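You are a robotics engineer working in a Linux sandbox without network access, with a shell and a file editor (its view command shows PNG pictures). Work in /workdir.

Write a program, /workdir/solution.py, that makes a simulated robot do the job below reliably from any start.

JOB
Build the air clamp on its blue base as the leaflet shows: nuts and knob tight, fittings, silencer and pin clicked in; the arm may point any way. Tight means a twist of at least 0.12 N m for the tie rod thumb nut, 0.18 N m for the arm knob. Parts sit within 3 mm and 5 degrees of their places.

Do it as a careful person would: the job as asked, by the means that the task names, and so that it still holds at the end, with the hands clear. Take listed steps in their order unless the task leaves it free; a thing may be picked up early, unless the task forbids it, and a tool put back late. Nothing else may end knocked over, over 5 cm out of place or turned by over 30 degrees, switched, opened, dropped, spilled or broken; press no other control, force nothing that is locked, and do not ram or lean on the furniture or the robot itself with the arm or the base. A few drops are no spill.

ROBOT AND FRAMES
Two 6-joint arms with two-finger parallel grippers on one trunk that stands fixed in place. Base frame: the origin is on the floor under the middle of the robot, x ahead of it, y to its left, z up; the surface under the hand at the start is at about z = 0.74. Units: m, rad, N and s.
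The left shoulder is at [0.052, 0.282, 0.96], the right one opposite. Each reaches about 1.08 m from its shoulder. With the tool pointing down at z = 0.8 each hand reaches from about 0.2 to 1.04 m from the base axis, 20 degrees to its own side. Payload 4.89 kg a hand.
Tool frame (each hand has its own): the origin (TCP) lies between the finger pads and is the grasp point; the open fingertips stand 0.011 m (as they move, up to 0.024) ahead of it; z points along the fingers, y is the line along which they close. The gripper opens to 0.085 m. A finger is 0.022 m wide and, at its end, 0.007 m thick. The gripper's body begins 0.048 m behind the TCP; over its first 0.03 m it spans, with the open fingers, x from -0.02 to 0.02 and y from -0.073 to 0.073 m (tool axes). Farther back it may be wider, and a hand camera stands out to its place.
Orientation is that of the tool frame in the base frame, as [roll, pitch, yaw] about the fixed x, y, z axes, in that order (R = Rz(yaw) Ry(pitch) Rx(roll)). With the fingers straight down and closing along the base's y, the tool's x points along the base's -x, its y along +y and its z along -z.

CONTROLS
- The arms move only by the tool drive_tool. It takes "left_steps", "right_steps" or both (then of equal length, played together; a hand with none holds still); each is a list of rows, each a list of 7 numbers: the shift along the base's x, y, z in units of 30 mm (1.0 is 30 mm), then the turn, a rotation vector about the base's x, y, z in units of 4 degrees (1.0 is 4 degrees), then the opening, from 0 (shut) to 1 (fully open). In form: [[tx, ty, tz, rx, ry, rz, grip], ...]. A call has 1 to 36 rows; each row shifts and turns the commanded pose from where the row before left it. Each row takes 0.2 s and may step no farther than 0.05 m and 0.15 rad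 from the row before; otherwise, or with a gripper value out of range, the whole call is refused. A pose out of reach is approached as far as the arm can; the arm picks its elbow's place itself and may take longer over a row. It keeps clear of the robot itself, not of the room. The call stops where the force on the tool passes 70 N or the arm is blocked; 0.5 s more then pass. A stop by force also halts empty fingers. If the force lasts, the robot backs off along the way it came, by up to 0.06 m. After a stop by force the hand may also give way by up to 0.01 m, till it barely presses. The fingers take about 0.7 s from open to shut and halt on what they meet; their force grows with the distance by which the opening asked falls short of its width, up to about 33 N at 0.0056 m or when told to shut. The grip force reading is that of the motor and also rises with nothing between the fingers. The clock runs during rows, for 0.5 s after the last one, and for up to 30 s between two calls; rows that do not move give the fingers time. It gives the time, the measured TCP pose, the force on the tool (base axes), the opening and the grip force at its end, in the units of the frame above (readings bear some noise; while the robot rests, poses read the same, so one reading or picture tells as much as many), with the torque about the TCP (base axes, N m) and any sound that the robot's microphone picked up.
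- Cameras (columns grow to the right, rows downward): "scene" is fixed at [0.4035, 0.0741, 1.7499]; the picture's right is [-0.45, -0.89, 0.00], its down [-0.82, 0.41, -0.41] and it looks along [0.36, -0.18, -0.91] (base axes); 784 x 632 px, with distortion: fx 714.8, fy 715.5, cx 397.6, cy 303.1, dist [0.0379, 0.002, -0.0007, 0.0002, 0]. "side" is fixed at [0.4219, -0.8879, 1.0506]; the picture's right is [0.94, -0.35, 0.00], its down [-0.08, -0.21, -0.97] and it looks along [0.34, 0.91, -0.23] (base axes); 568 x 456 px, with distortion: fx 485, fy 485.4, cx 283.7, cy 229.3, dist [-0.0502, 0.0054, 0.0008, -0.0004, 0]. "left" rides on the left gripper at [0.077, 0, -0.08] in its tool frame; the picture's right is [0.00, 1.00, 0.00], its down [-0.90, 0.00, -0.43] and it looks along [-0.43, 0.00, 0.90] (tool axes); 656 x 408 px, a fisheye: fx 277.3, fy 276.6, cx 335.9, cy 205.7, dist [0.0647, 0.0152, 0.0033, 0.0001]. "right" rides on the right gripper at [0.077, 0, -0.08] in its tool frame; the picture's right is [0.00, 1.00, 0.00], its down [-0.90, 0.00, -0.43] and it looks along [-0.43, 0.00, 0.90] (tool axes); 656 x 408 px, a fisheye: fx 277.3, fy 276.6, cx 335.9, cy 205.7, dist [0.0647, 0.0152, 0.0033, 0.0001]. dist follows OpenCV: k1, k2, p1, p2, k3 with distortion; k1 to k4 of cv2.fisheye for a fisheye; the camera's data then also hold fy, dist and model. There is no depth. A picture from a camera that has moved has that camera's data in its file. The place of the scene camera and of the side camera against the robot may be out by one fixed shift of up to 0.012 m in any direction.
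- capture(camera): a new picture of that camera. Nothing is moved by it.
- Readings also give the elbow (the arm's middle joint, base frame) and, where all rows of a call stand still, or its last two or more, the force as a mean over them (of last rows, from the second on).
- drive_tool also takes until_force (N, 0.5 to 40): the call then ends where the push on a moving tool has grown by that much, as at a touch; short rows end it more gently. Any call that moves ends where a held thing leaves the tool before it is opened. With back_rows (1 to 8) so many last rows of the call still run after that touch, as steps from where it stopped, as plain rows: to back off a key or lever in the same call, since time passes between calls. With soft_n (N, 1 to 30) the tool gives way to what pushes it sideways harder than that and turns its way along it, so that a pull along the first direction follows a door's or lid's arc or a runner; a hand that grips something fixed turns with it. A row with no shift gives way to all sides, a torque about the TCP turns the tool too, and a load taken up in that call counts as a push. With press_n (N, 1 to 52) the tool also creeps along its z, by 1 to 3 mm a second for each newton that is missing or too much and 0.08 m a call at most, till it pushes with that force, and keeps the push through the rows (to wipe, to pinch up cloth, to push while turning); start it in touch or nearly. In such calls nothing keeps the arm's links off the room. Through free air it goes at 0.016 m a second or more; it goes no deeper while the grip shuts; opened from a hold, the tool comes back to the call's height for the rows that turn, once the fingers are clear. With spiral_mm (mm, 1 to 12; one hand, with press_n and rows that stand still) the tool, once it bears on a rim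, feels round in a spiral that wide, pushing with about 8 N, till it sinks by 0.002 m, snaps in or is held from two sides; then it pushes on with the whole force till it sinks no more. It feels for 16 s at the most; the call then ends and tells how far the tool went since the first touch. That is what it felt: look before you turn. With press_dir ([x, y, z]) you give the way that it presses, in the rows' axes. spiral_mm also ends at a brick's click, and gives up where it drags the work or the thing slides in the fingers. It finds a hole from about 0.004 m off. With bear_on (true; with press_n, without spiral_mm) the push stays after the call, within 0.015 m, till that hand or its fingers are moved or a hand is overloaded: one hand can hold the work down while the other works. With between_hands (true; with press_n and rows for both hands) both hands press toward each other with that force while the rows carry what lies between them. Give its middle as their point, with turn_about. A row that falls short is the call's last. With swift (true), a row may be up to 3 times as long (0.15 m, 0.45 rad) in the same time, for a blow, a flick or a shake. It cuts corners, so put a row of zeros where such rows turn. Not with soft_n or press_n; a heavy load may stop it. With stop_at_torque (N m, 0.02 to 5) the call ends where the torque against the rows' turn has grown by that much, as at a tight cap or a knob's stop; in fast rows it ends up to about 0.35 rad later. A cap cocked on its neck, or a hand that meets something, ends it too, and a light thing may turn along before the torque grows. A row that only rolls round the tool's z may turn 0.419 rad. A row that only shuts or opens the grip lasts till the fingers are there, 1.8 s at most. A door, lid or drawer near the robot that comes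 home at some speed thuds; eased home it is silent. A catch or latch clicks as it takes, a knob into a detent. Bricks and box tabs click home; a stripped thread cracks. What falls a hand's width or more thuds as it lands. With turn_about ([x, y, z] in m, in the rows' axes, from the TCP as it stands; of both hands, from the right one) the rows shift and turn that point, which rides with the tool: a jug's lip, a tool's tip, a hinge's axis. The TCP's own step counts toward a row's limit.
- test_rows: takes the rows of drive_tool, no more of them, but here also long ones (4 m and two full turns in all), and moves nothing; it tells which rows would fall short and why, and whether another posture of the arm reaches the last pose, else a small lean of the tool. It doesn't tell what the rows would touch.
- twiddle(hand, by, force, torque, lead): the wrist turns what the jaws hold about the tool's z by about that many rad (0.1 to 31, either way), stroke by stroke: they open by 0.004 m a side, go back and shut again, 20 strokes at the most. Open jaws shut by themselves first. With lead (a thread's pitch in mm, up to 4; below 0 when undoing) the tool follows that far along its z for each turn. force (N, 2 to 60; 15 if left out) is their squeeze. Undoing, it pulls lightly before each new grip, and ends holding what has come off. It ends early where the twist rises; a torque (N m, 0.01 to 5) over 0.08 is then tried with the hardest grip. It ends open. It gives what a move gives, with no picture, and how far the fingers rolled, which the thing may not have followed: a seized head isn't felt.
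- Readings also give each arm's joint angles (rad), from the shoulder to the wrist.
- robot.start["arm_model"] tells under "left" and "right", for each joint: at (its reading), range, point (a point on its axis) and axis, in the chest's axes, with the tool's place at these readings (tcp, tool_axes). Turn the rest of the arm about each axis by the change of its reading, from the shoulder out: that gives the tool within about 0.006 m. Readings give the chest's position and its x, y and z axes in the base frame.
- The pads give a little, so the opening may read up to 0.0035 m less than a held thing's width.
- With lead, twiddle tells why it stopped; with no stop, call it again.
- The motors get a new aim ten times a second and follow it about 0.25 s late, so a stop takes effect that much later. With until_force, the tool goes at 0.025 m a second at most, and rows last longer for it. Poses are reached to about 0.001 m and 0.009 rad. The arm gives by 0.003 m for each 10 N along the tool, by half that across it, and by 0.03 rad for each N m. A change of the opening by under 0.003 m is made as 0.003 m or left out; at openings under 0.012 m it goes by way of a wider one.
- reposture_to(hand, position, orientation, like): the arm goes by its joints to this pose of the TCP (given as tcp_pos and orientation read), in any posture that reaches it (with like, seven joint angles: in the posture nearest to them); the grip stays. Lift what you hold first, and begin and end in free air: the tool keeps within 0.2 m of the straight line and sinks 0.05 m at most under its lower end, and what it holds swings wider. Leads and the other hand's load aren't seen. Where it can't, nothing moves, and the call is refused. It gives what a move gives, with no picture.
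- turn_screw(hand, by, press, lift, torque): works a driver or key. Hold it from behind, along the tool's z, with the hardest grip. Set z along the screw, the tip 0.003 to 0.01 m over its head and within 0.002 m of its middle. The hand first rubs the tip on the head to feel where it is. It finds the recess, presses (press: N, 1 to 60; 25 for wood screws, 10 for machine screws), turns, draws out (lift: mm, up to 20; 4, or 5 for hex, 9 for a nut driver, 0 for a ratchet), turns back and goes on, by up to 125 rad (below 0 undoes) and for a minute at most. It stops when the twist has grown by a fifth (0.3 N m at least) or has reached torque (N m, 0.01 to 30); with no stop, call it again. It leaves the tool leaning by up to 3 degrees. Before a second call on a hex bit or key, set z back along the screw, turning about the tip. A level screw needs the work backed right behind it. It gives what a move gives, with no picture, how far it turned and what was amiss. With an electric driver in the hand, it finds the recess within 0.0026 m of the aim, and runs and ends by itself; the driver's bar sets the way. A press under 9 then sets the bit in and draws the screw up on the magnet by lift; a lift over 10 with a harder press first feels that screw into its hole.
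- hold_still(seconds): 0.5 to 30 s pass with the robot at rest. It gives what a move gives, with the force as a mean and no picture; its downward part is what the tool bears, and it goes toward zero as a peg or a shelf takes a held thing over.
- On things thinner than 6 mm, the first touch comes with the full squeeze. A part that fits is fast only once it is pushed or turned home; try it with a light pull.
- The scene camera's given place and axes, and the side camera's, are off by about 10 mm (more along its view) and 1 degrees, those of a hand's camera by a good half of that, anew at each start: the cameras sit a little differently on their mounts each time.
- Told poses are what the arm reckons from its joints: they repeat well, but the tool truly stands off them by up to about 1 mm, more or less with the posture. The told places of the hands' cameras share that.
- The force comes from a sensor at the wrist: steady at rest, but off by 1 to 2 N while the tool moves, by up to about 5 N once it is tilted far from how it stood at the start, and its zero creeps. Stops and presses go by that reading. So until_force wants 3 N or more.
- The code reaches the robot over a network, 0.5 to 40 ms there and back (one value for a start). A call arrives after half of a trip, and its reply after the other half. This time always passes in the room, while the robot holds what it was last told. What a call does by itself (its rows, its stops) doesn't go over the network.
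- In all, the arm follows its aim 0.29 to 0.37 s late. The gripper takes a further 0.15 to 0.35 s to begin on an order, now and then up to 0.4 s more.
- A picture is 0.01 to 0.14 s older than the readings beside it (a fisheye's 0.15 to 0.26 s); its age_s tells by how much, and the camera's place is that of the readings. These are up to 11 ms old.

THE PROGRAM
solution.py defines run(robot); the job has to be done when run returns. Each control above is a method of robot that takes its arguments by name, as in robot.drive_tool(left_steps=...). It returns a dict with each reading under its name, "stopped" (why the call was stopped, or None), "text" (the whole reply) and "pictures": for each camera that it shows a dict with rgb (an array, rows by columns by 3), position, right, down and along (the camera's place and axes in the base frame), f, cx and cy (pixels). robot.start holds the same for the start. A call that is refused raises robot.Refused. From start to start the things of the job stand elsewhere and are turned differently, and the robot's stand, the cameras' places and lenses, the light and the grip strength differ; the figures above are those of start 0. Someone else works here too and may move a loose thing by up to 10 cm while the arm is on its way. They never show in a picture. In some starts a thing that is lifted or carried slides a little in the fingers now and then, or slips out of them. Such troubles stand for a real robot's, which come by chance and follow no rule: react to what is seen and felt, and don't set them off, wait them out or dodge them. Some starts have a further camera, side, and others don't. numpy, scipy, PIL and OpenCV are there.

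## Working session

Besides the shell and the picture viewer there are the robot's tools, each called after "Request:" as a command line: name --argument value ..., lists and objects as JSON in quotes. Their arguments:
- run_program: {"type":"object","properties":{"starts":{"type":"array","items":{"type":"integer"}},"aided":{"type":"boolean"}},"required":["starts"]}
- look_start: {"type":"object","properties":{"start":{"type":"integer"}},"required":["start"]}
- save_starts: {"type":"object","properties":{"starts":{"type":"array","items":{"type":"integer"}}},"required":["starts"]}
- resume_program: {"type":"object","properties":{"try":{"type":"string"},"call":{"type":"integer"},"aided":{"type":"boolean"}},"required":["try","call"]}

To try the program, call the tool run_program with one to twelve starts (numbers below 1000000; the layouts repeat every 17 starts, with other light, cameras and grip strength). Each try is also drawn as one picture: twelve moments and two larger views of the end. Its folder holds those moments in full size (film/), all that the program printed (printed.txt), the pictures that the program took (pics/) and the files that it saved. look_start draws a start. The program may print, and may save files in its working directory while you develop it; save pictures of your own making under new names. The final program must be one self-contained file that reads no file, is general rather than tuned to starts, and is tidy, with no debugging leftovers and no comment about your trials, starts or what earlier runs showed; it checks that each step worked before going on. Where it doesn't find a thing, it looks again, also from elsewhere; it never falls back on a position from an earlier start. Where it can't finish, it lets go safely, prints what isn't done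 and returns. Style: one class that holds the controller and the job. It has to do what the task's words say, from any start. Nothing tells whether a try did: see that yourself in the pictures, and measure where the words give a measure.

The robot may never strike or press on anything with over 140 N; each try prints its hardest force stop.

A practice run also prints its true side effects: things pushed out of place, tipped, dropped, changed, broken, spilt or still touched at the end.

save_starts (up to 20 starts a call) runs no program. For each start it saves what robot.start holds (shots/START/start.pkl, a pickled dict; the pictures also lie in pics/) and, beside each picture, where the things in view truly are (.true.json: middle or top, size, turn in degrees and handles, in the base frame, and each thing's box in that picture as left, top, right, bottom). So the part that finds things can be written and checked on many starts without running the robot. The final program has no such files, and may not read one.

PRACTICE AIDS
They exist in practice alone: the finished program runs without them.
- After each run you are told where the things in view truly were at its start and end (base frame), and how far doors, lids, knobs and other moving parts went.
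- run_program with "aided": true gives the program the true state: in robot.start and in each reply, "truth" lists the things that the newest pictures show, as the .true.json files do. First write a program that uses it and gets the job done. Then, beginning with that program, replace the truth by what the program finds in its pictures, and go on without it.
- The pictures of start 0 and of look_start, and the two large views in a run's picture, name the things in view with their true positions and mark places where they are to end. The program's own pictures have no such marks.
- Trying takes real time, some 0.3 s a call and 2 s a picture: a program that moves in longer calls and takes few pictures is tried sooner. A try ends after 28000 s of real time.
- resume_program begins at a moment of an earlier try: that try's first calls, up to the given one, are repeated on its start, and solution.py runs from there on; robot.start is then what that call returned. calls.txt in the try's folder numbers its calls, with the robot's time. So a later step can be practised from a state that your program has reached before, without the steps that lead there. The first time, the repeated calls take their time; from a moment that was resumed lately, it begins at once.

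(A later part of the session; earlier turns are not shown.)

Request:
run_program --starts '[54,55,56,57,58,59,60,61,62,63,64,65]' --aided true

```text
start 54: the program ran to its end; ended at 1633 s after 703 calls; force stops 0; side effects: none; picture: runs/041_start54/film.png
truly, at the start (base frame, m): cylinder gasket middle [0.815, 0.345, 0.755], turned -90.0 degrees; cylinder gasket middle [0.902, 0.34, 0.755], turned -92.0 degrees; buffer ring middle [0.69, 0.363, 0.744], turned -178.0 degrees; buffer ring middle [0.979, 0.41, 0.744], turned -80.0 degrees; cylinder barrel middle [0.943, 0.207, 0.765], turned -169.0 degrees; piston rod middle [0.698, -0.062, 0.8], turned 105.0 degrees; piston ring middle [0.674, 0.25, 0.744], turned 157.0 degrees; cylinder head middle [0.695, 0.137, 0.749], turned -85.0 degrees; rod bush middle [0.843, -0.12, 0.752], turned -52.0 degrees; rod wiper middle [0.657, -0.22, 0.744], turned -26.0 degrees; clamp arm middle [0.891, -0.266, 0.747], turned -147.0 degrees; tie rod thumb nut middle [0.627, -0.045, 0.751], turned -135.0 degrees; tie rod thumb nut middle [0.741, -0.358, 0.751], turned -100.0 degrees; tie rod thumb nut middle [0.703, 0.032, 0.751], turned -167.0 degrees; tie rod thumb nut middle [1.06, -0.235, 0.751], turned -107.0 degrees; arm knob middle [0.665, -0.283, 0.749], turned 58.0 degrees
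truly, at the end (base frame, m): cylinder gasket middle [0.865, 0.04, 0.82], turned -90.0 degrees; cylinder gasket middle [0.864, 0.039, 0.767], turned 90.0 degrees; buffer ring middle [0.864, 0.04, 0.77], turned 102.0 degrees; buffer ring middle [0.865, 0.04, 0.8], turned -132.0 degrees; cylinder barrel middle [0.865, 0.04, 0.794], turned 90.0 degrees; piston rod middle [0.865, 0.04, 0.834], turned 73.0 degrees; piston ring middle [0.865, 0.04, 0.792], turned 96.0 degrees; cylinder head middle [0.865, 0.039, 0.831], turned -90.0 degrees; rod bush middle [0.865, 0.039, 0.836], turned -34.0 degrees; rod wiper middle [0.865, 0.039, 0.852], turned 5.0 degrees; clamp arm middle [0.859, 0.01, 0.875], turned -101.0 degrees; tie rod thumb nut middle [0.883, 0.004, 0.851], turned -160.0 degrees; tie rod thumb nut middle [0.883, 0.076, 0.851], turned -93.0 degrees; tie rod thumb nut middle [0.845, 0.004, 0.851], turned -156.0 degrees; tie rod thumb nut middle [0.845, 0.076, 0.851], turned -126.0 degrees; arm knob middle [0.864, 0.039, 0.891], turned -38.0 degrees
6 167 TROUBLE the gasket slipped out of the fingers
6 191 TROUBLE the gasket is not where it was
10 280 TROUBLE the nut slipped out of the fingers
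The air clamp is built.
calls 703 real 2038 cpu 122

start 55: the program ran to its end; ended at 795 s after 322 calls; force stops 0; side effects: none; picture: runs/041_start55/film.png
truly, at the start (base frame, m): cylinder gasket middle [0.815, 0.245, 0.755], turned -90.0 degrees; cylinder gasket middle [0.899, 0.24, 0.755], turned -89.0 degrees; buffer ring middle [0.616, -0.037, 0.744], turned -145.0 degrees; buffer ring middle [0.722, 0.078, 0.744], turned 156.0 degrees; cylinder barrel middle [0.965, 0.118, 0.765], turned 55.0 degrees; piston rod middle [0.648, 0.09, 0.8], turned 145.0 degrees; piston ring middle [0.794, 0.094, 0.744], turned -28.0 degrees; cylinder head middle [0.902, -0.213, 0.749], turned 117.0 degrees; rod bush middle [0.646, -0.152, 0.752], turned -82.0 degrees; rod wiper middle [0.801, -0.276, 0.744], turned -6.0 degrees; clamp arm middle [0.995, -0.095, 0.747], turned -115.0 degrees; tie rod thumb nut middle [0.622, -0.299, 0.751], turned -35.0 degrees; tie rod thumb nut middle [0.709, -0.085, 0.751], turned -121.0 degrees; tie rod thumb nut middle [0.84, -0.44, 0.751], turned -25.0 degrees; tie rod thumb nut middle [0.74, -0.049, 0.751], turned 168.0 degrees; arm knob middle [0.987, -0.249, 0.749], turned 145.0 degrees
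truly, at the end (base frame, m): cylinder gasket middle [0.864, -0.06, 0.82], turned -90.0 degrees; cylinder gasket middle [0.865, -0.06, 0.767], turned -90.0 degrees; buffer ring middle [0.864, -0.06, 0.8], turned -159.0 degrees; buffer ring middle [0.864, -0.061, 0.77], turned -159.0 degrees; cylinder barrel middle [0.864, -0.061, 0.794], turned 90.0 degrees; piston rod middle [0.864, -0.06, 0.834], turned 130.0 degrees; piston ring middle [0.864, -0.061, 0.792], turned -47.0 degrees; cylinder head middle [0.864, -0.061, 0.831], turned 90.0 degrees; rod bush middle [0.748, -0.074, 0.753], turned -48.0 degrees; rod wiper middle [0.801, -0.276, 0.744], turned -6.0 degrees; clamp arm middle [0.995, -0.095, 0.747], turned -115.0 degrees; tie rod thumb nut middle [0.622, -0.299, 0.751], turned -35.0 degrees; tie rod thumb nut middle [0.708, -0.084, 0.751], turned -122.0 degrees; tie rod thumb nut middle [0.84, -0.44, 0.751], turned -25.0 degrees; tie rod thumb nut middle [0.741, -0.048, 0.751], turned 167.0 degrees; arm knob middle [0.987, -0.249, 0.749], turned 145.0 degrees
7 178 TROUBLE the head is not where it was
8 211 TROUBLE the bush slipped out of the fingers
8 224 TROUBLE the fingers met something over the bush
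8 243 TROUBLE the fingers met something over the bush
8 262 TROUBLE the fingers met something over the bush
8 281 TROUBLE the fingers met something over the bush
8 300 TROUBLE the fingers met something over the bush
8 319 TROUBLE the fingers met something over the bush
Stopped, as the fingers met something over the bush. Not done: bush, wiper, nut, nut, nut, nut, arm, knob, silencer, fitting, fitting, pin
calls 322 real 957 cpu 181

start 56: the program ran to its end; ended at 367 s after 160 calls; force stops 0; side effects: none; picture: runs/041_start56/film.png
truly, at the start (base frame, m): cylinder gasket middle [0.815, 0.145, 0.755], turned -90.0 degrees; cylinder gasket middle [0.901, 0.144, 0.755], turned -90.0 degrees; buffer ring middle [0.637, 0.265, 0.744], turned -45.0 degrees; buffer ring middle [1.001, -0.083, 0.744], turned 1.0 degrees; cylinder barrel middle [1.043, 0.12, 0.765], turned -81.0 degrees; piston rod middle [0.704, 0.006, 0.8], turned -161.0 degrees; piston ring middle [0.847, 0.265, 0.744], turned 74.0 degrees; cylinder head middle [0.805, 0.014, 0.749], turned 82.0 degrees; rod bush middle [0.67, -0.574, 0.752], turned 142.0 degrees; rod wiper middle [0.676, -0.339, 0.744], turned 141.0 degrees; clamp arm middle [0.688, -0.207, 0.747], turned -122.0 degrees; tie rod thumb nut middle [0.662, -0.455, 0.751], turned -163.0 degrees; tie rod thumb nut middle [0.726, -0.297, 0.751], turned -19.0 degrees; tie rod thumb nut middle [1.01, -0.199, 0.751], turned 86.0 degrees; tie rod thumb nut middle [0.621, -0.424, 0.751], turned 20.0 degrees; arm knob middle [0.711, -0.078, 0.749], turned 96.0 degrees
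truly, at the end (base frame, m): cylinder gasket middle [0.864, -0.161, 0.767], turned -90.0 degrees; cylinder gasket middle [0.669, 0.125, 0.741], turned -90.0 degrees; buffer ring middle [0.864, -0.16, 0.77], turned -15.0 degrees; buffer ring middle [1.001, -0.083, 0.744], turned 1.0 degrees; cylinder barrel middle [1.043, 0.12, 0.765], turned -81.0 degrees; piston rod middle [0.704, 0.006, 0.8], turned -161.0 degrees; piston ring middle [0.847, 0.265, 0.744], turned 74.0 degrees; cylinder head middle [0.805, 0.014, 0.749], turned 82.0 degrees; rod bush middle [0.67, -0.574, 0.752], turned 142.0 degrees; rod wiper middle [0.676, -0.339, 0.744], turned 141.0 degrees; clamp arm middle [0.688, -0.207, 0.747], turned -122.0 degrees; tie rod thumb nut middle [0.662, -0.455, 0.751], turned -163.0 degrees; tie rod thumb nut middle [0.726, -0.297, 0.751], turned -19.0 degrees; tie rod thumb nut middle [1.01, -0.199, 0.751], turned 86.0 degrees; tie rod thumb nut middle [0.621, -0.424, 0.751], turned 20.0 degrees; arm knob middle [0.711, -0.078, 0.749], turned 96.0 degrees
2 114 TROUBLE no barrel can be taken
2 116 TROUBLE no barrel can be taken
2 125 TROUBLE no barrel can be taken
2 133 TROUBLE no barrel can be taken
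2 141 TROUBLE no barrel can be taken
2 149 TROUBLE no barrel can be taken
2 157 TROUBLE no barrel can be taken
Stopped, as no barrel can be taken. Not done: barrel, piston rod, piston ring, buffer ring, gasket, head, bush, wiper, nut, nut, nut, nut, arm, knob, silencer, fitting, fitting, pin
calls 160 real 432 cpu 40

start 57: the program ran to its end; ended at 1823 s after 831 calls; force stops 0; side effects: none; picture: runs/041_start57/film.png
truly, at the start (base frame, m): cylinder gasket middle [0.818, 0.148, 0.755], turned -94.0 degrees; cylinder gasket middle [0.904, 0.143, 0.755], turned -88.0 degrees; buffer ring middle [0.875, -0.039, 0.744], turned 138.0 degrees; buffer ring middle [1.053, 0.207, 0.744], turned -170.0 degrees; cylinder barrel middle [0.761, -0.019, 0.765], turned 117.0 degrees; piston rod middle [0.804, -0.347, 0.8], turned 158.0 degrees; piston ring middle [0.831, 0.236, 0.744], turned 108.0 degrees; cylinder head middle [0.682, -0.192, 0.749], turned -117.0 degrees; rod bush middle [0.911, -0.381, 0.752], turned -118.0 degrees; rod wiper middle [0.618, -0.47, 0.744], turned 11.0 degrees; clamp arm middle [0.673, -0.306, 0.747], turned -96.0 degrees; tie rod thumb nut middle [1.028, -0.502, 0.751], turned 22.0 degrees; tie rod thumb nut middle [0.799, -0.51, 0.751], turned 22.0 degrees; tie rod thumb nut middle [0.803, -0.454, 0.751], turned 130.0 degrees; tie rod thumb nut middle [1.006, -0.441, 0.751], turned -10.0 degrees; arm knob middle [0.639, -0.419, 0.749], turned 45.0 degrees
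truly, at the end (base frame, m): cylinder gasket middle [0.863, -0.16, 0.767], turned -90.0 degrees; cylinder gasket middle [0.864, -0.16, 0.82], turned -90.0 degrees; buffer ring middle [0.864, -0.16, 0.77], turned -136.0 degrees; buffer ring middle [0.864, -0.16, 0.8], turned -160.0 degrees; cylinder barrel middle [0.864, -0.16, 0.794], turned -90.0 degrees; piston rod middle [0.864, -0.159, 0.834], turned -178.0 degrees; piston ring middle [0.864, -0.16, 0.792], turned 88.0 degrees; cylinder head middle [0.864, -0.16, 0.831], turned -91.0 degrees; rod bush middle [0.864, -0.159, 0.836], turned -102.0 degrees; rod wiper middle [0.864, -0.159, 0.852], turned 42.0 degrees; clamp arm middle [0.86, -0.13, 0.875], turned 98.0 degrees; tie rod thumb nut middle [0.845, -0.124, 0.851], turned 80.0 degrees; tie rod thumb nut middle [0.883, -0.196, 0.851], turned -10.0 degrees; tie rod thumb nut middle [0.845, -0.196, 0.851], turned -157.0 degrees; tie rod thumb nut middle [0.883, -0.124, 0.851], turned 1.0 degrees; arm knob middle [0.864, -0.159, 0.891], turned -31.0 degrees
3 124 TROUBLE the piston rod slipped out of the fingers
7 210 TROUBLE the head slipped out of the fingers
7 229 TROUBLE the head slipped out of the fingers
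10 298 TROUBLE the nut slipped out of the fingers
13 473 TROUBLE the nut slipped out of the fingers
13 510 TROUBLE the nut is upside down
16 712 TROUBLE the silencer slipped out of the fingers
The air clamp is built.
calls 831 real 2294 cpu 168

start 58: the program ran to its end; ended at 1498 s after 672 calls; force stops 0; side effects: none; picture: runs/041_start58/film.png
truly, at the start (base frame, m): cylinder gasket middle [0.813, 0.347, 0.755], turned -94.0 degrees; cylinder gasket middle [0.903, 0.349, 0.755], turned -91.0 degrees; buffer ring middle [0.818, 0.259, 0.744], turned -100.0 degrees; buffer ring middle [0.676, 0.354, 0.744], turned 121.0 degrees; cylinder barrel middle [0.987, 0.292, 0.765], turned -81.0 degrees; piston rod middle [0.89, 0.434, 0.8], turned 91.0 degrees; piston ring middle [0.777, 0.17, 0.744], turned 176.0 degrees; cylinder head middle [0.736, 0.079, 0.749], turned 77.0 degrees; rod bush middle [0.65, -0.295, 0.752], turned 9.0 degrees; rod wiper middle [0.658, 0.055, 0.744], turned 30.0 degrees; clamp arm middle [0.746, -0.05, 0.747], turned 87.0 degrees; tie rod thumb nut middle [0.929, 0.183, 0.751], turned -24.0 degrees; tie rod thumb nut middle [0.625, -0.142, 0.751], turned 103.0 degrees; tie rod thumb nut middle [0.935, -0.202, 0.751], turned 113.0 degrees; tie rod thumb nut middle [0.88, -0.152, 0.751], turned 33.0 degrees; arm knob middle [0.866, -0.253, 0.749], turned 33.0 degrees
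truly, at the end (base frame, m): cylinder gasket middle [0.863, 0.04, 0.767], turned 90.0 degrees; cylinder gasket middle [0.861, 0.039, 0.82], turned -90.0 degrees; buffer ring middle [0.862, 0.04, 0.77], turned -178.0 degrees; buffer ring middle [0.862, 0.039, 0.8], turned 121.0 degrees; cylinder barrel middle [0.862, 0.039, 0.794], turned -90.0 degrees; piston rod middle [0.862, 0.039, 0.834], turned 73.0 degrees; piston ring middle [0.863, 0.04, 0.792], turned -172.0 degrees; cylinder head middle [0.862, 0.039, 0.831], turned 90.0 degrees; rod bush middle [0.862, 0.039, 0.836], turned 57.0 degrees; rod wiper middle [0.862, 0.039, 0.852], turned 27.0 degrees; clamp arm middle [0.856, 0.01, 0.875], turned -101.0 degrees; tie rod thumb nut middle [0.881, 0.003, 0.851], turned -69.0 degrees; tie rod thumb nut middle [0.843, 0.003, 0.851], turned 146.0 degrees; tie rod thumb nut middle [0.881, 0.075, 0.851], turned 127.0 degrees; tie rod thumb nut middle [0.843, 0.075, 0.851], turned 2.0 degrees; arm knob middle [0.862, 0.038, 0.891], turned -52.0 degrees
1 94 TROUBLE the gasket slipped out of the fingers
12 360 TROUBLE the nut slipped out of the fingers
The air clamp is built.
calls 672 real 1955 cpu 110

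start 59: the program ran to its end; ended at 1739 s after 772 calls; force stops 0; side effects: none; picture: runs/041_start59/film.png
truly, at the start (base frame, m): cylinder gasket middle [0.818, 0.342, 0.755], turned -92.0 degrees; cylinder gasket middle [0.903, 0.345, 0.755], turned -90.0 degrees; buffer ring middle [0.754, 0.306, 0.744], turned -149.0 degrees; buffer ring middle [0.681, 0.334, 0.744], turned 150.0 degrees; cylinder barrel middle [0.933, 0.192, 0.765], turned 26.0 degrees; piston rod middle [0.721, 0.485, 0.8], turned 15.0 degrees; piston ring middle [0.797, 0.493, 0.744], turned 37.0 degrees; cylinder head middle [0.781, 0.185, 0.749], turned -165.0 degrees; rod bush middle [0.857, -0.348, 0.752], turned -58.0 degrees; rod wiper middle [0.798, -0.156, 0.744], turned 39.0 degrees; clamp arm middle [0.678, 0.182, 0.747], turned -63.0 degrees; tie rod thumb nut middle [0.874, -0.289, 0.751], turned -89.0 degrees; tie rod thumb nut middle [0.942, -0.068, 0.751], turned -91.0 degrees; tie rod thumb nut middle [0.978, -0.285, 0.751], turned -165.0 degrees; tie rod thumb nut middle [0.767, -0.217, 0.751], turned -17.0 degrees; arm knob middle [0.762, -0.436, 0.749], turned -136.0 degrees
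truly, at the end (base frame, m): cylinder gasket middle [0.862, 0.041, 0.767], turned 91.0 degrees; cylinder gasket middle [0.862, 0.04, 0.82], turned -89.0 degrees; buffer ring middle [0.863, 0.041, 0.77], turned 139.0 degrees; buffer ring middle [0.863, 0.041, 0.8], turned 126.0 degrees; cylinder barrel middle [0.862, 0.041, 0.794], turned -90.0 degrees; piston rod middle [0.863, 0.041, 0.834], turned -18.0 degrees; piston ring middle [0.863, 0.041, 0.792], turned -1.0 degrees; cylinder head middle [0.862, 0.041, 0.831], turned 91.0 degrees; rod bush middle [0.862, 0.04, 0.836], turned -10.0 degrees; rod wiper middle [0.862, 0.04, 0.852], turned 65.0 degrees; clamp arm middle [0.856, 0.012, 0.875], turned -103.0 degrees; tie rod thumb nut middle [0.844, 0.004, 0.851], turned -73.0 degrees; tie rod thumb nut middle [0.843, 0.076, 0.851], turned -96.0 degrees; tie rod thumb nut middle [0.881, 0.076, 0.851], turned -82.0 degrees; tie rod thumb nut middle [0.882, 0.004, 0.851], turned 20.0 degrees; arm knob middle [0.862, 0.04, 0.891], turned 138.0 degrees
6 166 TROUBLE the gasket slipped out of the fingers
6 182 TROUBLE the gasket slipped out of the fingers
8 246 TROUBLE the bush slipped out of the fingers
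8 263 TROUBLE the bush slipped out of the fingers
12 426 TROUBLE the nut slipped out of the fingers
13 491 TROUBLE the nut is not where it was
13 502 TROUBLE the nut is not where it was
The air clamp is built.
calls 772 real 2116 cpu 167

start 60: the program ran to its end; ended at 1667 s after 773 calls; force stops 0; side effects: none; picture: runs/041_start60/film.png
truly, at the start (base frame, m): cylinder gasket middle [0.814, 0.348, 0.755], turned -89.0 degrees; cylinder gasket middle [0.894, 0.344, 0.755], turned -84.0 degrees; buffer ring middle [0.782, 0.272, 0.744], turned -90.0 degrees; buffer ring middle [0.75, 0.453, 0.744], turned 58.0 degrees; cylinder barrel middle [0.696, 0.166, 0.765], turned -82.0 degrees; piston rod middle [0.644, 0.058, 0.8], turned -75.0 degrees; piston ring middle [0.702, 0.292, 0.744], turned 142.0 degrees; cylinder head middle [0.913, 0.191, 0.749], turned 134.0 degrees; rod bush middle [0.868, -0.264, 0.752], turned 121.0 degrees; rod wiper middle [0.797, -0.309, 0.744], turned 99.0 degrees; clamp arm middle [0.661, -0.089, 0.747], turned -63.0 degrees; tie rod thumb nut middle [0.824, 0.213, 0.751], turned -168.0 degrees; tie rod thumb nut middle [1.054, -0.184, 0.751], turned -3.0 degrees; tie rod thumb nut middle [0.824, -0.159, 0.751], turned 105.0 degrees; tie rod thumb nut middle [1.05, -0.227, 0.751], turned 68.0 degrees; arm knob middle [0.701, 0.011, 0.749], turned 166.0 degrees
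truly, at the end (base frame, m): cylinder gasket middle [0.864, 0.039, 0.82], turned 90.0 degrees; cylinder gasket middle [0.863, 0.04, 0.767], turned -90.0 degrees; buffer ring middle [0.864, 0.04, 0.8], turned -163.0 degrees; buffer ring middle [0.864, 0.04, 0.77], turned -46.0 degrees; cylinder barrel middle [0.864, 0.04, 0.794], turned -90.0 degrees; piston rod middle [0.864, 0.039, 0.834], turned -108.0 degrees; piston ring middle [0.864, 0.04, 0.792], turned 92.0 degrees; cylinder head middle [0.864, 0.04, 0.831], turned 90.0 degrees; rod bush middle [0.864, 0.039, 0.836], turned 146.0 degrees; rod wiper middle [0.864, 0.039, 0.852], turned 120.0 degrees; clamp arm middle [0.858, 0.011, 0.875], turned -103.0 degrees; tie rod thumb nut middle [0.883, 0.004, 0.851], turned 156.0 degrees; tie rod thumb nut middle [0.845, 0.076, 0.851], turned -27.0 degrees; tie rod thumb nut middle [0.845, 0.004, 0.851], turned 107.0 degrees; tie rod thumb nut middle [0.883, 0.076, 0.851], turned 100.0 degrees; arm knob middle [0.864, 0.039, 0.891], turned 39.0 degrees
0 74 TROUBLE the fingers missed the buffer ring
1 108 TROUBLE the gasket slipped out of the fingers
6 199 TROUBLE the gasket slipped out of the fingers
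6 218 TROUBLE the gasket slipped out of the fingers
10 307 TROUBLE the nut slipped out of the fingers
19 736 TROUBLE the pin slipped out of the fingers
The air clamp is built.
calls 773 real 2116 cpu 150

start 61: the program ran to its end; ended at 1561 s after 712 calls; force stops 0; side effects: none; picture: runs/041_start61/film.png
truly, at the start (base frame, m): cylinder gasket middle [0.815, 0.295, 0.755], turned -90.0 degrees; cylinder gasket middle [0.907, 0.292, 0.755], turned -87.0 degrees; buffer ring middle [0.649, 0.344, 0.744], turned -34.0 degrees; buffer ring middle [0.715, 0.332, 0.744], turned -72.0 degrees; cylinder barrel middle [0.853, 0.117, 0.765], turned 21.0 degrees; piston rod middle [0.694, 0.269, 0.8], turned -162.0 degrees; piston ring middle [0.738, 0.017, 0.744], turned -116.0 degrees; cylinder head middle [0.742, 0.443, 0.749], turned -11.0 degrees; rod bush middle [0.872, -0.143, 0.752], turned -33.0 degrees; rod wiper middle [0.679, 0.038, 0.744], turned -83.0 degrees; clamp arm middle [0.657, -0.105, 0.747], turned 148.0 degrees; tie rod thumb nut middle [0.956, -0.348, 0.751], turned -172.0 degrees; tie rod thumb nut middle [0.975, -0.077, 0.751], turned -32.0 degrees; tie rod thumb nut middle [0.655, -0.269, 0.751], turned 155.0 degrees; tie rod thumb nut middle [0.92, -0.233, 0.751], turned -156.0 degrees; arm knob middle [0.814, -0.209, 0.749], turned 163.0 degrees
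truly, at the end (base frame, m): cylinder gasket middle [0.863, -0.011, 0.82], turned -90.0 degrees; cylinder gasket middle [0.864, -0.01, 0.767], turned -90.0 degrees; buffer ring middle [0.864, -0.01, 0.77], turned -126.0 degrees; buffer ring middle [0.864, -0.01, 0.8], turned -83.0 degrees; cylinder barrel middle [0.863, -0.01, 0.794], turned -90.0 degrees; piston rod middle [0.864, -0.01, 0.834], turned -178.0 degrees; piston ring middle [0.864, -0.01, 0.792], turned -111.0 degrees; cylinder head middle [0.864, -0.01, 0.831], turned -90.0 degrees; rod bush middle [0.864, -0.01, 0.836], turned -7.0 degrees; rod wiper middle [0.864, -0.01, 0.852], turned -94.0 degrees; clamp arm middle [0.86, 0.019, 0.875], turned 98.0 degrees; tie rod thumb nut middle [0.883, 0.026, 0.851], turned -161.0 degrees; tie rod thumb nut middle [0.845, 0.026, 0.851], turned -51.0 degrees; tie rod thumb nut middle [0.845, -0.046, 0.851], turned 172.0 degrees; tie rod thumb nut middle [0.883, -0.046, 0.851], turned 157.0 degrees; arm knob middle [0.864, -0.009, 0.891], turned 59.0 degrees
6 169 TROUBLE the gasket slipped out of the fingers
8 218 TROUBLE the bush slipped out of the fingers
16 581 TROUBLE the silencer slipped out of the fingers
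19 674 TROUBLE the pin slipped out of the fingers
The air clamp is built.
calls 712 real 2068 cpu 132

start 62: the program ran to its end; ended at 1757 s after 679 calls; force stops 0; side effects: none; picture: runs/041_start62/film.png
truly, at the start (base frame, m): cylinder gasket middle [0.815, 0.245, 0.755], turned -90.0 degrees; cylinder gasket middle [0.904, 0.241, 0.755], turned -91.0 degrees; buffer ring middle [0.89, 0.064, 0.744], turned -128.0 degrees; buffer ring middle [0.767, 0.336, 0.744], turned 175.0 degrees; cylinder barrel middle [0.771, 0.115, 0.765], turned -1.0 degrees; piston rod middle [0.984, 0.097, 0.8], turned -35.0 degrees; piston ring middle [0.689, -0.011, 0.744], turned 52.0 degrees; cylinder head middle [0.665, -0.102, 0.749], turned 145.0 degrees; rod bush middle [0.952, -0.234, 0.752], turned 26.0 degrees; rod wiper middle [0.741, 0.058, 0.744], turned 2.0 degrees; clamp arm middle [0.725, 0.219, 0.747], turned 105.0 degrees; tie rod thumb nut middle [0.898, -0.323, 0.751], turned -20.0 degrees; tie rod thumb nut middle [0.627, -0.379, 0.751], turned 51.0 degrees; tie rod thumb nut middle [0.803, -0.48, 0.751], turned -46.0 degrees; tie rod thumb nut middle [0.677, -0.298, 0.751], turned 42.0 degrees; arm knob middle [0.848, -0.207, 0.749], turned 88.0 degrees
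truly, at the end (base frame, m): cylinder gasket middle [0.815, 0.245, 0.755], turned -90.0 degrees; cylinder gasket middle [0.904, 0.241, 0.755], turned -91.0 degrees; buffer ring middle [0.89, 0.064, 0.744], turned -128.0 degrees; buffer ring middle [0.767, 0.336, 0.744], turned 175.0 degrees; cylinder barrel middle [0.771, 0.115, 0.765], turned -1.0 degrees; piston rod middle [0.984, 0.097, 0.8], turned -35.0 degrees; piston ring middle [0.689, -0.011, 0.744], turned 52.0 degrees; cylinder head middle [0.665, -0.102, 0.749], turned 145.0 degrees; rod bush middle [0.952, -0.234, 0.752], turned 26.0 degrees; rod wiper middle [0.741, 0.058, 0.744], turned 2.0 degrees; clamp arm middle [0.725, 0.219, 0.747], turned 105.0 degrees; tie rod thumb nut middle [0.898, -0.323, 0.751], turned -20.0 degrees; tie rod thumb nut middle [0.627, -0.379, 0.751], turned 51.0 degrees; tie rod thumb nut middle [0.803, -0.48, 0.751], turned -46.0 degrees; tie rod thumb nut middle [0.677, -0.298, 0.751], turned 42.0 degrees; arm knob middle [0.848, -0.207, 0.749], turned 88.0 degrees
0 175 TROUBLE the nut was not found
0 258 TROUBLE the nut was not found
0 340 TROUBLE the nut was not found
0 423 TROUBLE the nut was not found
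0 505 TROUBLE the nut was not found
0 587 TROUBLE the nut was not found
0 676 TROUBLE the nut was not found
Stopped, as the nut was not found. Not done: buffer ring, gasket, barrel, piston rod, piston ring, buffer ring, gasket, head, bush, wiper, nut, nut, nut, nut, arm, knob, silencer, fitting, fitting, pin
calls 679 real 1682 cpu 421

start 63: the program ran to its end; ended at 1676 s after 740 calls; force stops 0; side effects: none; picture: runs/041_start63/film.png
truly, at the start (base frame, m): cylinder gasket middle [0.819, 0.196, 0.755], turned -92.0 degrees; cylinder gasket middle [0.906, 0.196, 0.755], turned -90.0 degrees; buffer ring middle [0.856, -0.262, 0.744], turned -110.0 degrees; buffer ring middle [0.655, -0.129, 0.744], turned -124.0 degrees; cylinder barrel middle [0.948, 0.061, 0.765], turned 14.0 degrees; piston rod middle [0.664, 0.05, 0.8], turned -68.0 degrees; piston ring middle [0.778, 0.329, 0.744], turned -19.0 degrees; cylinder head middle [0.824, 0.051, 0.749], turned 72.0 degrees; rod bush middle [0.63, -0.183, 0.752], turned 81.0 degrees; rod wiper middle [0.818, -0.402, 0.744], turned -121.0 degrees; clamp arm middle [0.708, -0.212, 0.747], turned -23.0 degrees; tie rod thumb nut middle [0.73, -0.095, 0.751], turned -100.0 degrees; tie rod thumb nut middle [0.727, 0.076, 0.751], turned -3.0 degrees; tie rod thumb nut middle [0.89, -0.381, 0.751], turned -68.0 degrees; tie rod thumb nut middle [0.952, -0.148, 0.751], turned -102.0 degrees; arm knob middle [0.643, -0.338, 0.749], turned 156.0 degrees
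truly, at the end (base frame, m): cylinder gasket middle [0.864, -0.103, 0.767], turned -88.0 degrees; cylinder gasket middle [0.863, -0.104, 0.82], turned -89.0 degrees; buffer ring middle [0.864, -0.104, 0.8], turned -110.0 degrees; buffer ring middle [0.864, -0.104, 0.77], turned -62.0 degrees; cylinder barrel middle [0.863, -0.104, 0.794], turned -89.0 degrees; piston rod middle [0.863, -0.103, 0.834], turned -87.0 degrees; piston ring middle [0.864, -0.104, 0.792], turned -50.0 degrees; cylinder head middle [0.863, -0.103, 0.831], turned 91.0 degrees; rod bush middle [0.863, -0.103, 0.836], turned 94.0 degrees; rod wiper middle [0.863, -0.103, 0.852], turned -86.0 degrees; clamp arm middle [0.859, -0.074, 0.875], turned 99.0 degrees; tie rod thumb nut middle [0.845, -0.14, 0.851], turned -98.0 degrees; tie rod thumb nut middle [0.883, -0.139, 0.851], turned -78.0 degrees; tie rod thumb nut middle [0.881, -0.067, 0.851], turned -56.0 degrees; tie rod thumb nut middle [0.843, -0.068, 0.851], turned 36.0 degrees; arm knob middle [0.863, -0.103, 0.891], turned 70.0 degrees
1 94 TROUBLE the gasket slipped out of the fingers
2 121 TROUBLE the barrel is not where it was
6 215 TROUBLE the gasket slipped out of the fingers
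6 234 TROUBLE the gasket slipped out of the fingers
8 294 TROUBLE the bush slipped out of the fingers
The air clamp is built.
calls 740 real 2106 cpu 138

start 64: the program ran to its end; ended at 1956 s after 854 calls; force stops 0; side effects: none; picture: runs/041_start64/film.png
truly, at the start (base frame, m): cylinder gasket middle [0.825, 0.345, 0.755], turned -89.0 degrees; cylinder gasket middle [0.903, 0.344, 0.755], turned -98.0 degrees; buffer ring middle [0.971, 0.082, 0.744], turned -105.0 degrees; buffer ring middle [0.808, 0.47, 0.744], turned -161.0 degrees; cylinder barrel middle [0.897, 0.193, 0.765], turned 167.0 degrees; piston rod middle [0.801, -0.143, 0.8], turned -130.0 degrees; piston ring middle [0.758, 0.223, 0.744], turned 112.0 degrees; cylinder head middle [0.656, 0.317, 0.749], turned 46.0 degrees; rod bush middle [0.659, -0.278, 0.752], turned -54.0 degrees; rod wiper middle [0.851, -0.277, 0.744], turned -27.0 degrees; clamp arm middle [0.651, 0.0, 0.747], turned -10.0 degrees; tie rod thumb nut middle [0.95, 0.131, 0.751], turned -173.0 degrees; tie rod thumb nut middle [0.67, -0.19, 0.751], turned -2.0 degrees; tie rod thumb nut middle [0.909, -0.066, 0.751], turned 161.0 degrees; tie rod thumb nut middle [0.898, -0.183, 0.751], turned 115.0 degrees; arm knob middle [0.864, -0.119, 0.749], turned -63.0 degrees
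truly, at the end (base frame, m): cylinder gasket middle [0.864, 0.04, 0.82], turned -90.0 degrees; cylinder gasket middle [0.864, 0.039, 0.767], turned 90.0 degrees; buffer ring middle [0.864, 0.04, 0.8], turned -70.0 degrees; buffer ring middle [0.864, 0.04, 0.77], turned 120.0 degrees; cylinder barrel middle [0.865, 0.039, 0.794], turned 90.0 degrees; piston rod middle [0.864, 0.039, 0.834], turned -109.0 degrees; piston ring middle [0.864, 0.04, 0.792], turned 125.0 degrees; cylinder head middle [0.864, 0.039, 0.831], turned -91.0 degrees; rod bush middle [0.864, 0.039, 0.836], turned -34.0 degrees; rod wiper middle [0.864, 0.038, 0.852], turned -20.0 degrees; clamp arm middle [0.857, 0.01, 0.874], turned -103.0 degrees; tie rod thumb nut middle [0.883, 0.076, 0.851], turned -151.0 degrees; tie rod thumb nut middle [0.845, 0.004, 0.851], turned -9.0 degrees; tie rod thumb nut middle [0.845, 0.076, 0.851], turned -118.0 degrees; tie rod thumb nut middle [0.883, 0.004, 0.851], turned 132.0 degrees; arm knob middle [0.864, 0.038, 0.891], turned -179.0 degrees
1 94 TROUBLE the gasket slipped out of the fingers
4 159 TROUBLE the piston ring slipped out of the fingers
6 206 TROUBLE the gasket slipped out of the fingers
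11 335 TROUBLE the nut slipped out of the fingers
11 350 TROUBLE the fingers missed the nut
12 438 TROUBLE the nut slipped out of the fingers
13 524 TROUBLE the nut slipped out of the fingers
13 553 TROUBLE the nut is upside down
19 817 TROUBLE the pin slipped out of the fingers
The air clamp is built.
calls 854 real 2282 cpu 226

start 65: the program ran to its end; ended at 1357 s after 622 calls; force stops 0; side effects: none; picture: runs/041_start65/film.png
truly, at the start (base frame, m): cylinder gasket middle [0.817, 0.24, 0.755], turned -93.0 degrees; cylinder gasket middle [0.903, 0.245, 0.755], turned -90.0 degrees; buffer ring middle [0.722, -0.064, 0.744], turned 167.0 degrees; buffer ring middle [0.929, 0.134, 0.744], turned 60.0 degrees; cylinder barrel middle [0.965, -0.072, 0.765], turned 94.0 degrees; piston rod middle [0.669, 0.063, 0.8], turned -124.0 degrees; piston ring middle [0.717, 0.235, 0.744], turned -3.0 degrees; cylinder head middle [0.825, 0.086, 0.749], turned 88.0 degrees; rod bush middle [0.755, -0.115, 0.752], turned -85.0 degrees; rod wiper middle [0.837, -0.167, 0.744], turned -43.0 degrees; clamp arm middle [0.667, -0.37, 0.747], turned -37.0 degrees; tie rod thumb nut middle [0.727, 0.031, 0.751], turned -119.0 degrees; tie rod thumb nut middle [0.754, -0.02, 0.751], turned 81.0 degrees; tie rod thumb nut middle [0.815, -0.344, 0.751], turned -78.0 degrees; tie rod thumb nut middle [0.664, -0.23, 0.751], turned -56.0 degrees; arm knob middle [0.78, -0.266, 0.749], turned 48.0 degrees
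truly, at the end (base frame, m): cylinder gasket middle [0.864, -0.06, 0.82], turned 89.0 degrees; cylinder gasket middle [0.864, -0.061, 0.767], turned 90.0 degrees; buffer ring middle [0.864, -0.06, 0.77], turned -140.0 degrees; buffer ring middle [0.864, -0.061, 0.8], turned 2.0 degrees; cylinder barrel middle [0.864, -0.06, 0.794], turned 89.0 degrees; piston rod middle [0.864, -0.06, 0.834], turned -178.0 degrees; piston ring middle [0.863, -0.06, 0.792], turned -67.0 degrees; cylinder head middle [0.864, -0.06, 0.831], turned 90.0 degrees; rod bush middle [0.864, -0.06, 0.836], turned -86.0 degrees; rod wiper middle [0.864, -0.06, 0.852], turned -45.0 degrees; clamp arm middle [0.86, -0.031, 0.875], turned 97.0 degrees; tie rod thumb nut middle [0.845, -0.024, 0.851], turned 160.0 degrees; tie rod thumb nut middle [0.883, -0.024, 0.851], turned 77.0 degrees; tie rod thumb nut middle [0.845, -0.096, 0.851], turned -65.0 degrees; tie rod thumb nut middle [0.883, -0.096, 0.851], turned -104.0 degrees; arm knob middle [0.864, -0.06, 0.891], turned -64.0 degrees
1 95 TROUBLE the gasket slipped out of the fingers
5 178 TROUBLE the buffer ring slipped out of the fingers
6 211 TROUBLE the gasket slipped out of the fingers
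16 604 TROUBLE the silencer slipped out of the fingers
16 619 TROUBLE there is no free spot for the silencer
16 619 TROUBLE there is no free spot for the silencer
16 619 TROUBLE there is no free spot for the silencer
16 619 TROUBLE there is no free spot for the silencer
16 619 TROUBLE there is no free spot for the silencer
16 619 TROUBLE there is no free spot for the silencer
Stopped, as there is no free spot for the silencer. Not done: silencer, fitting, fitting, pin
calls 622 real 1862 cpu 120
```

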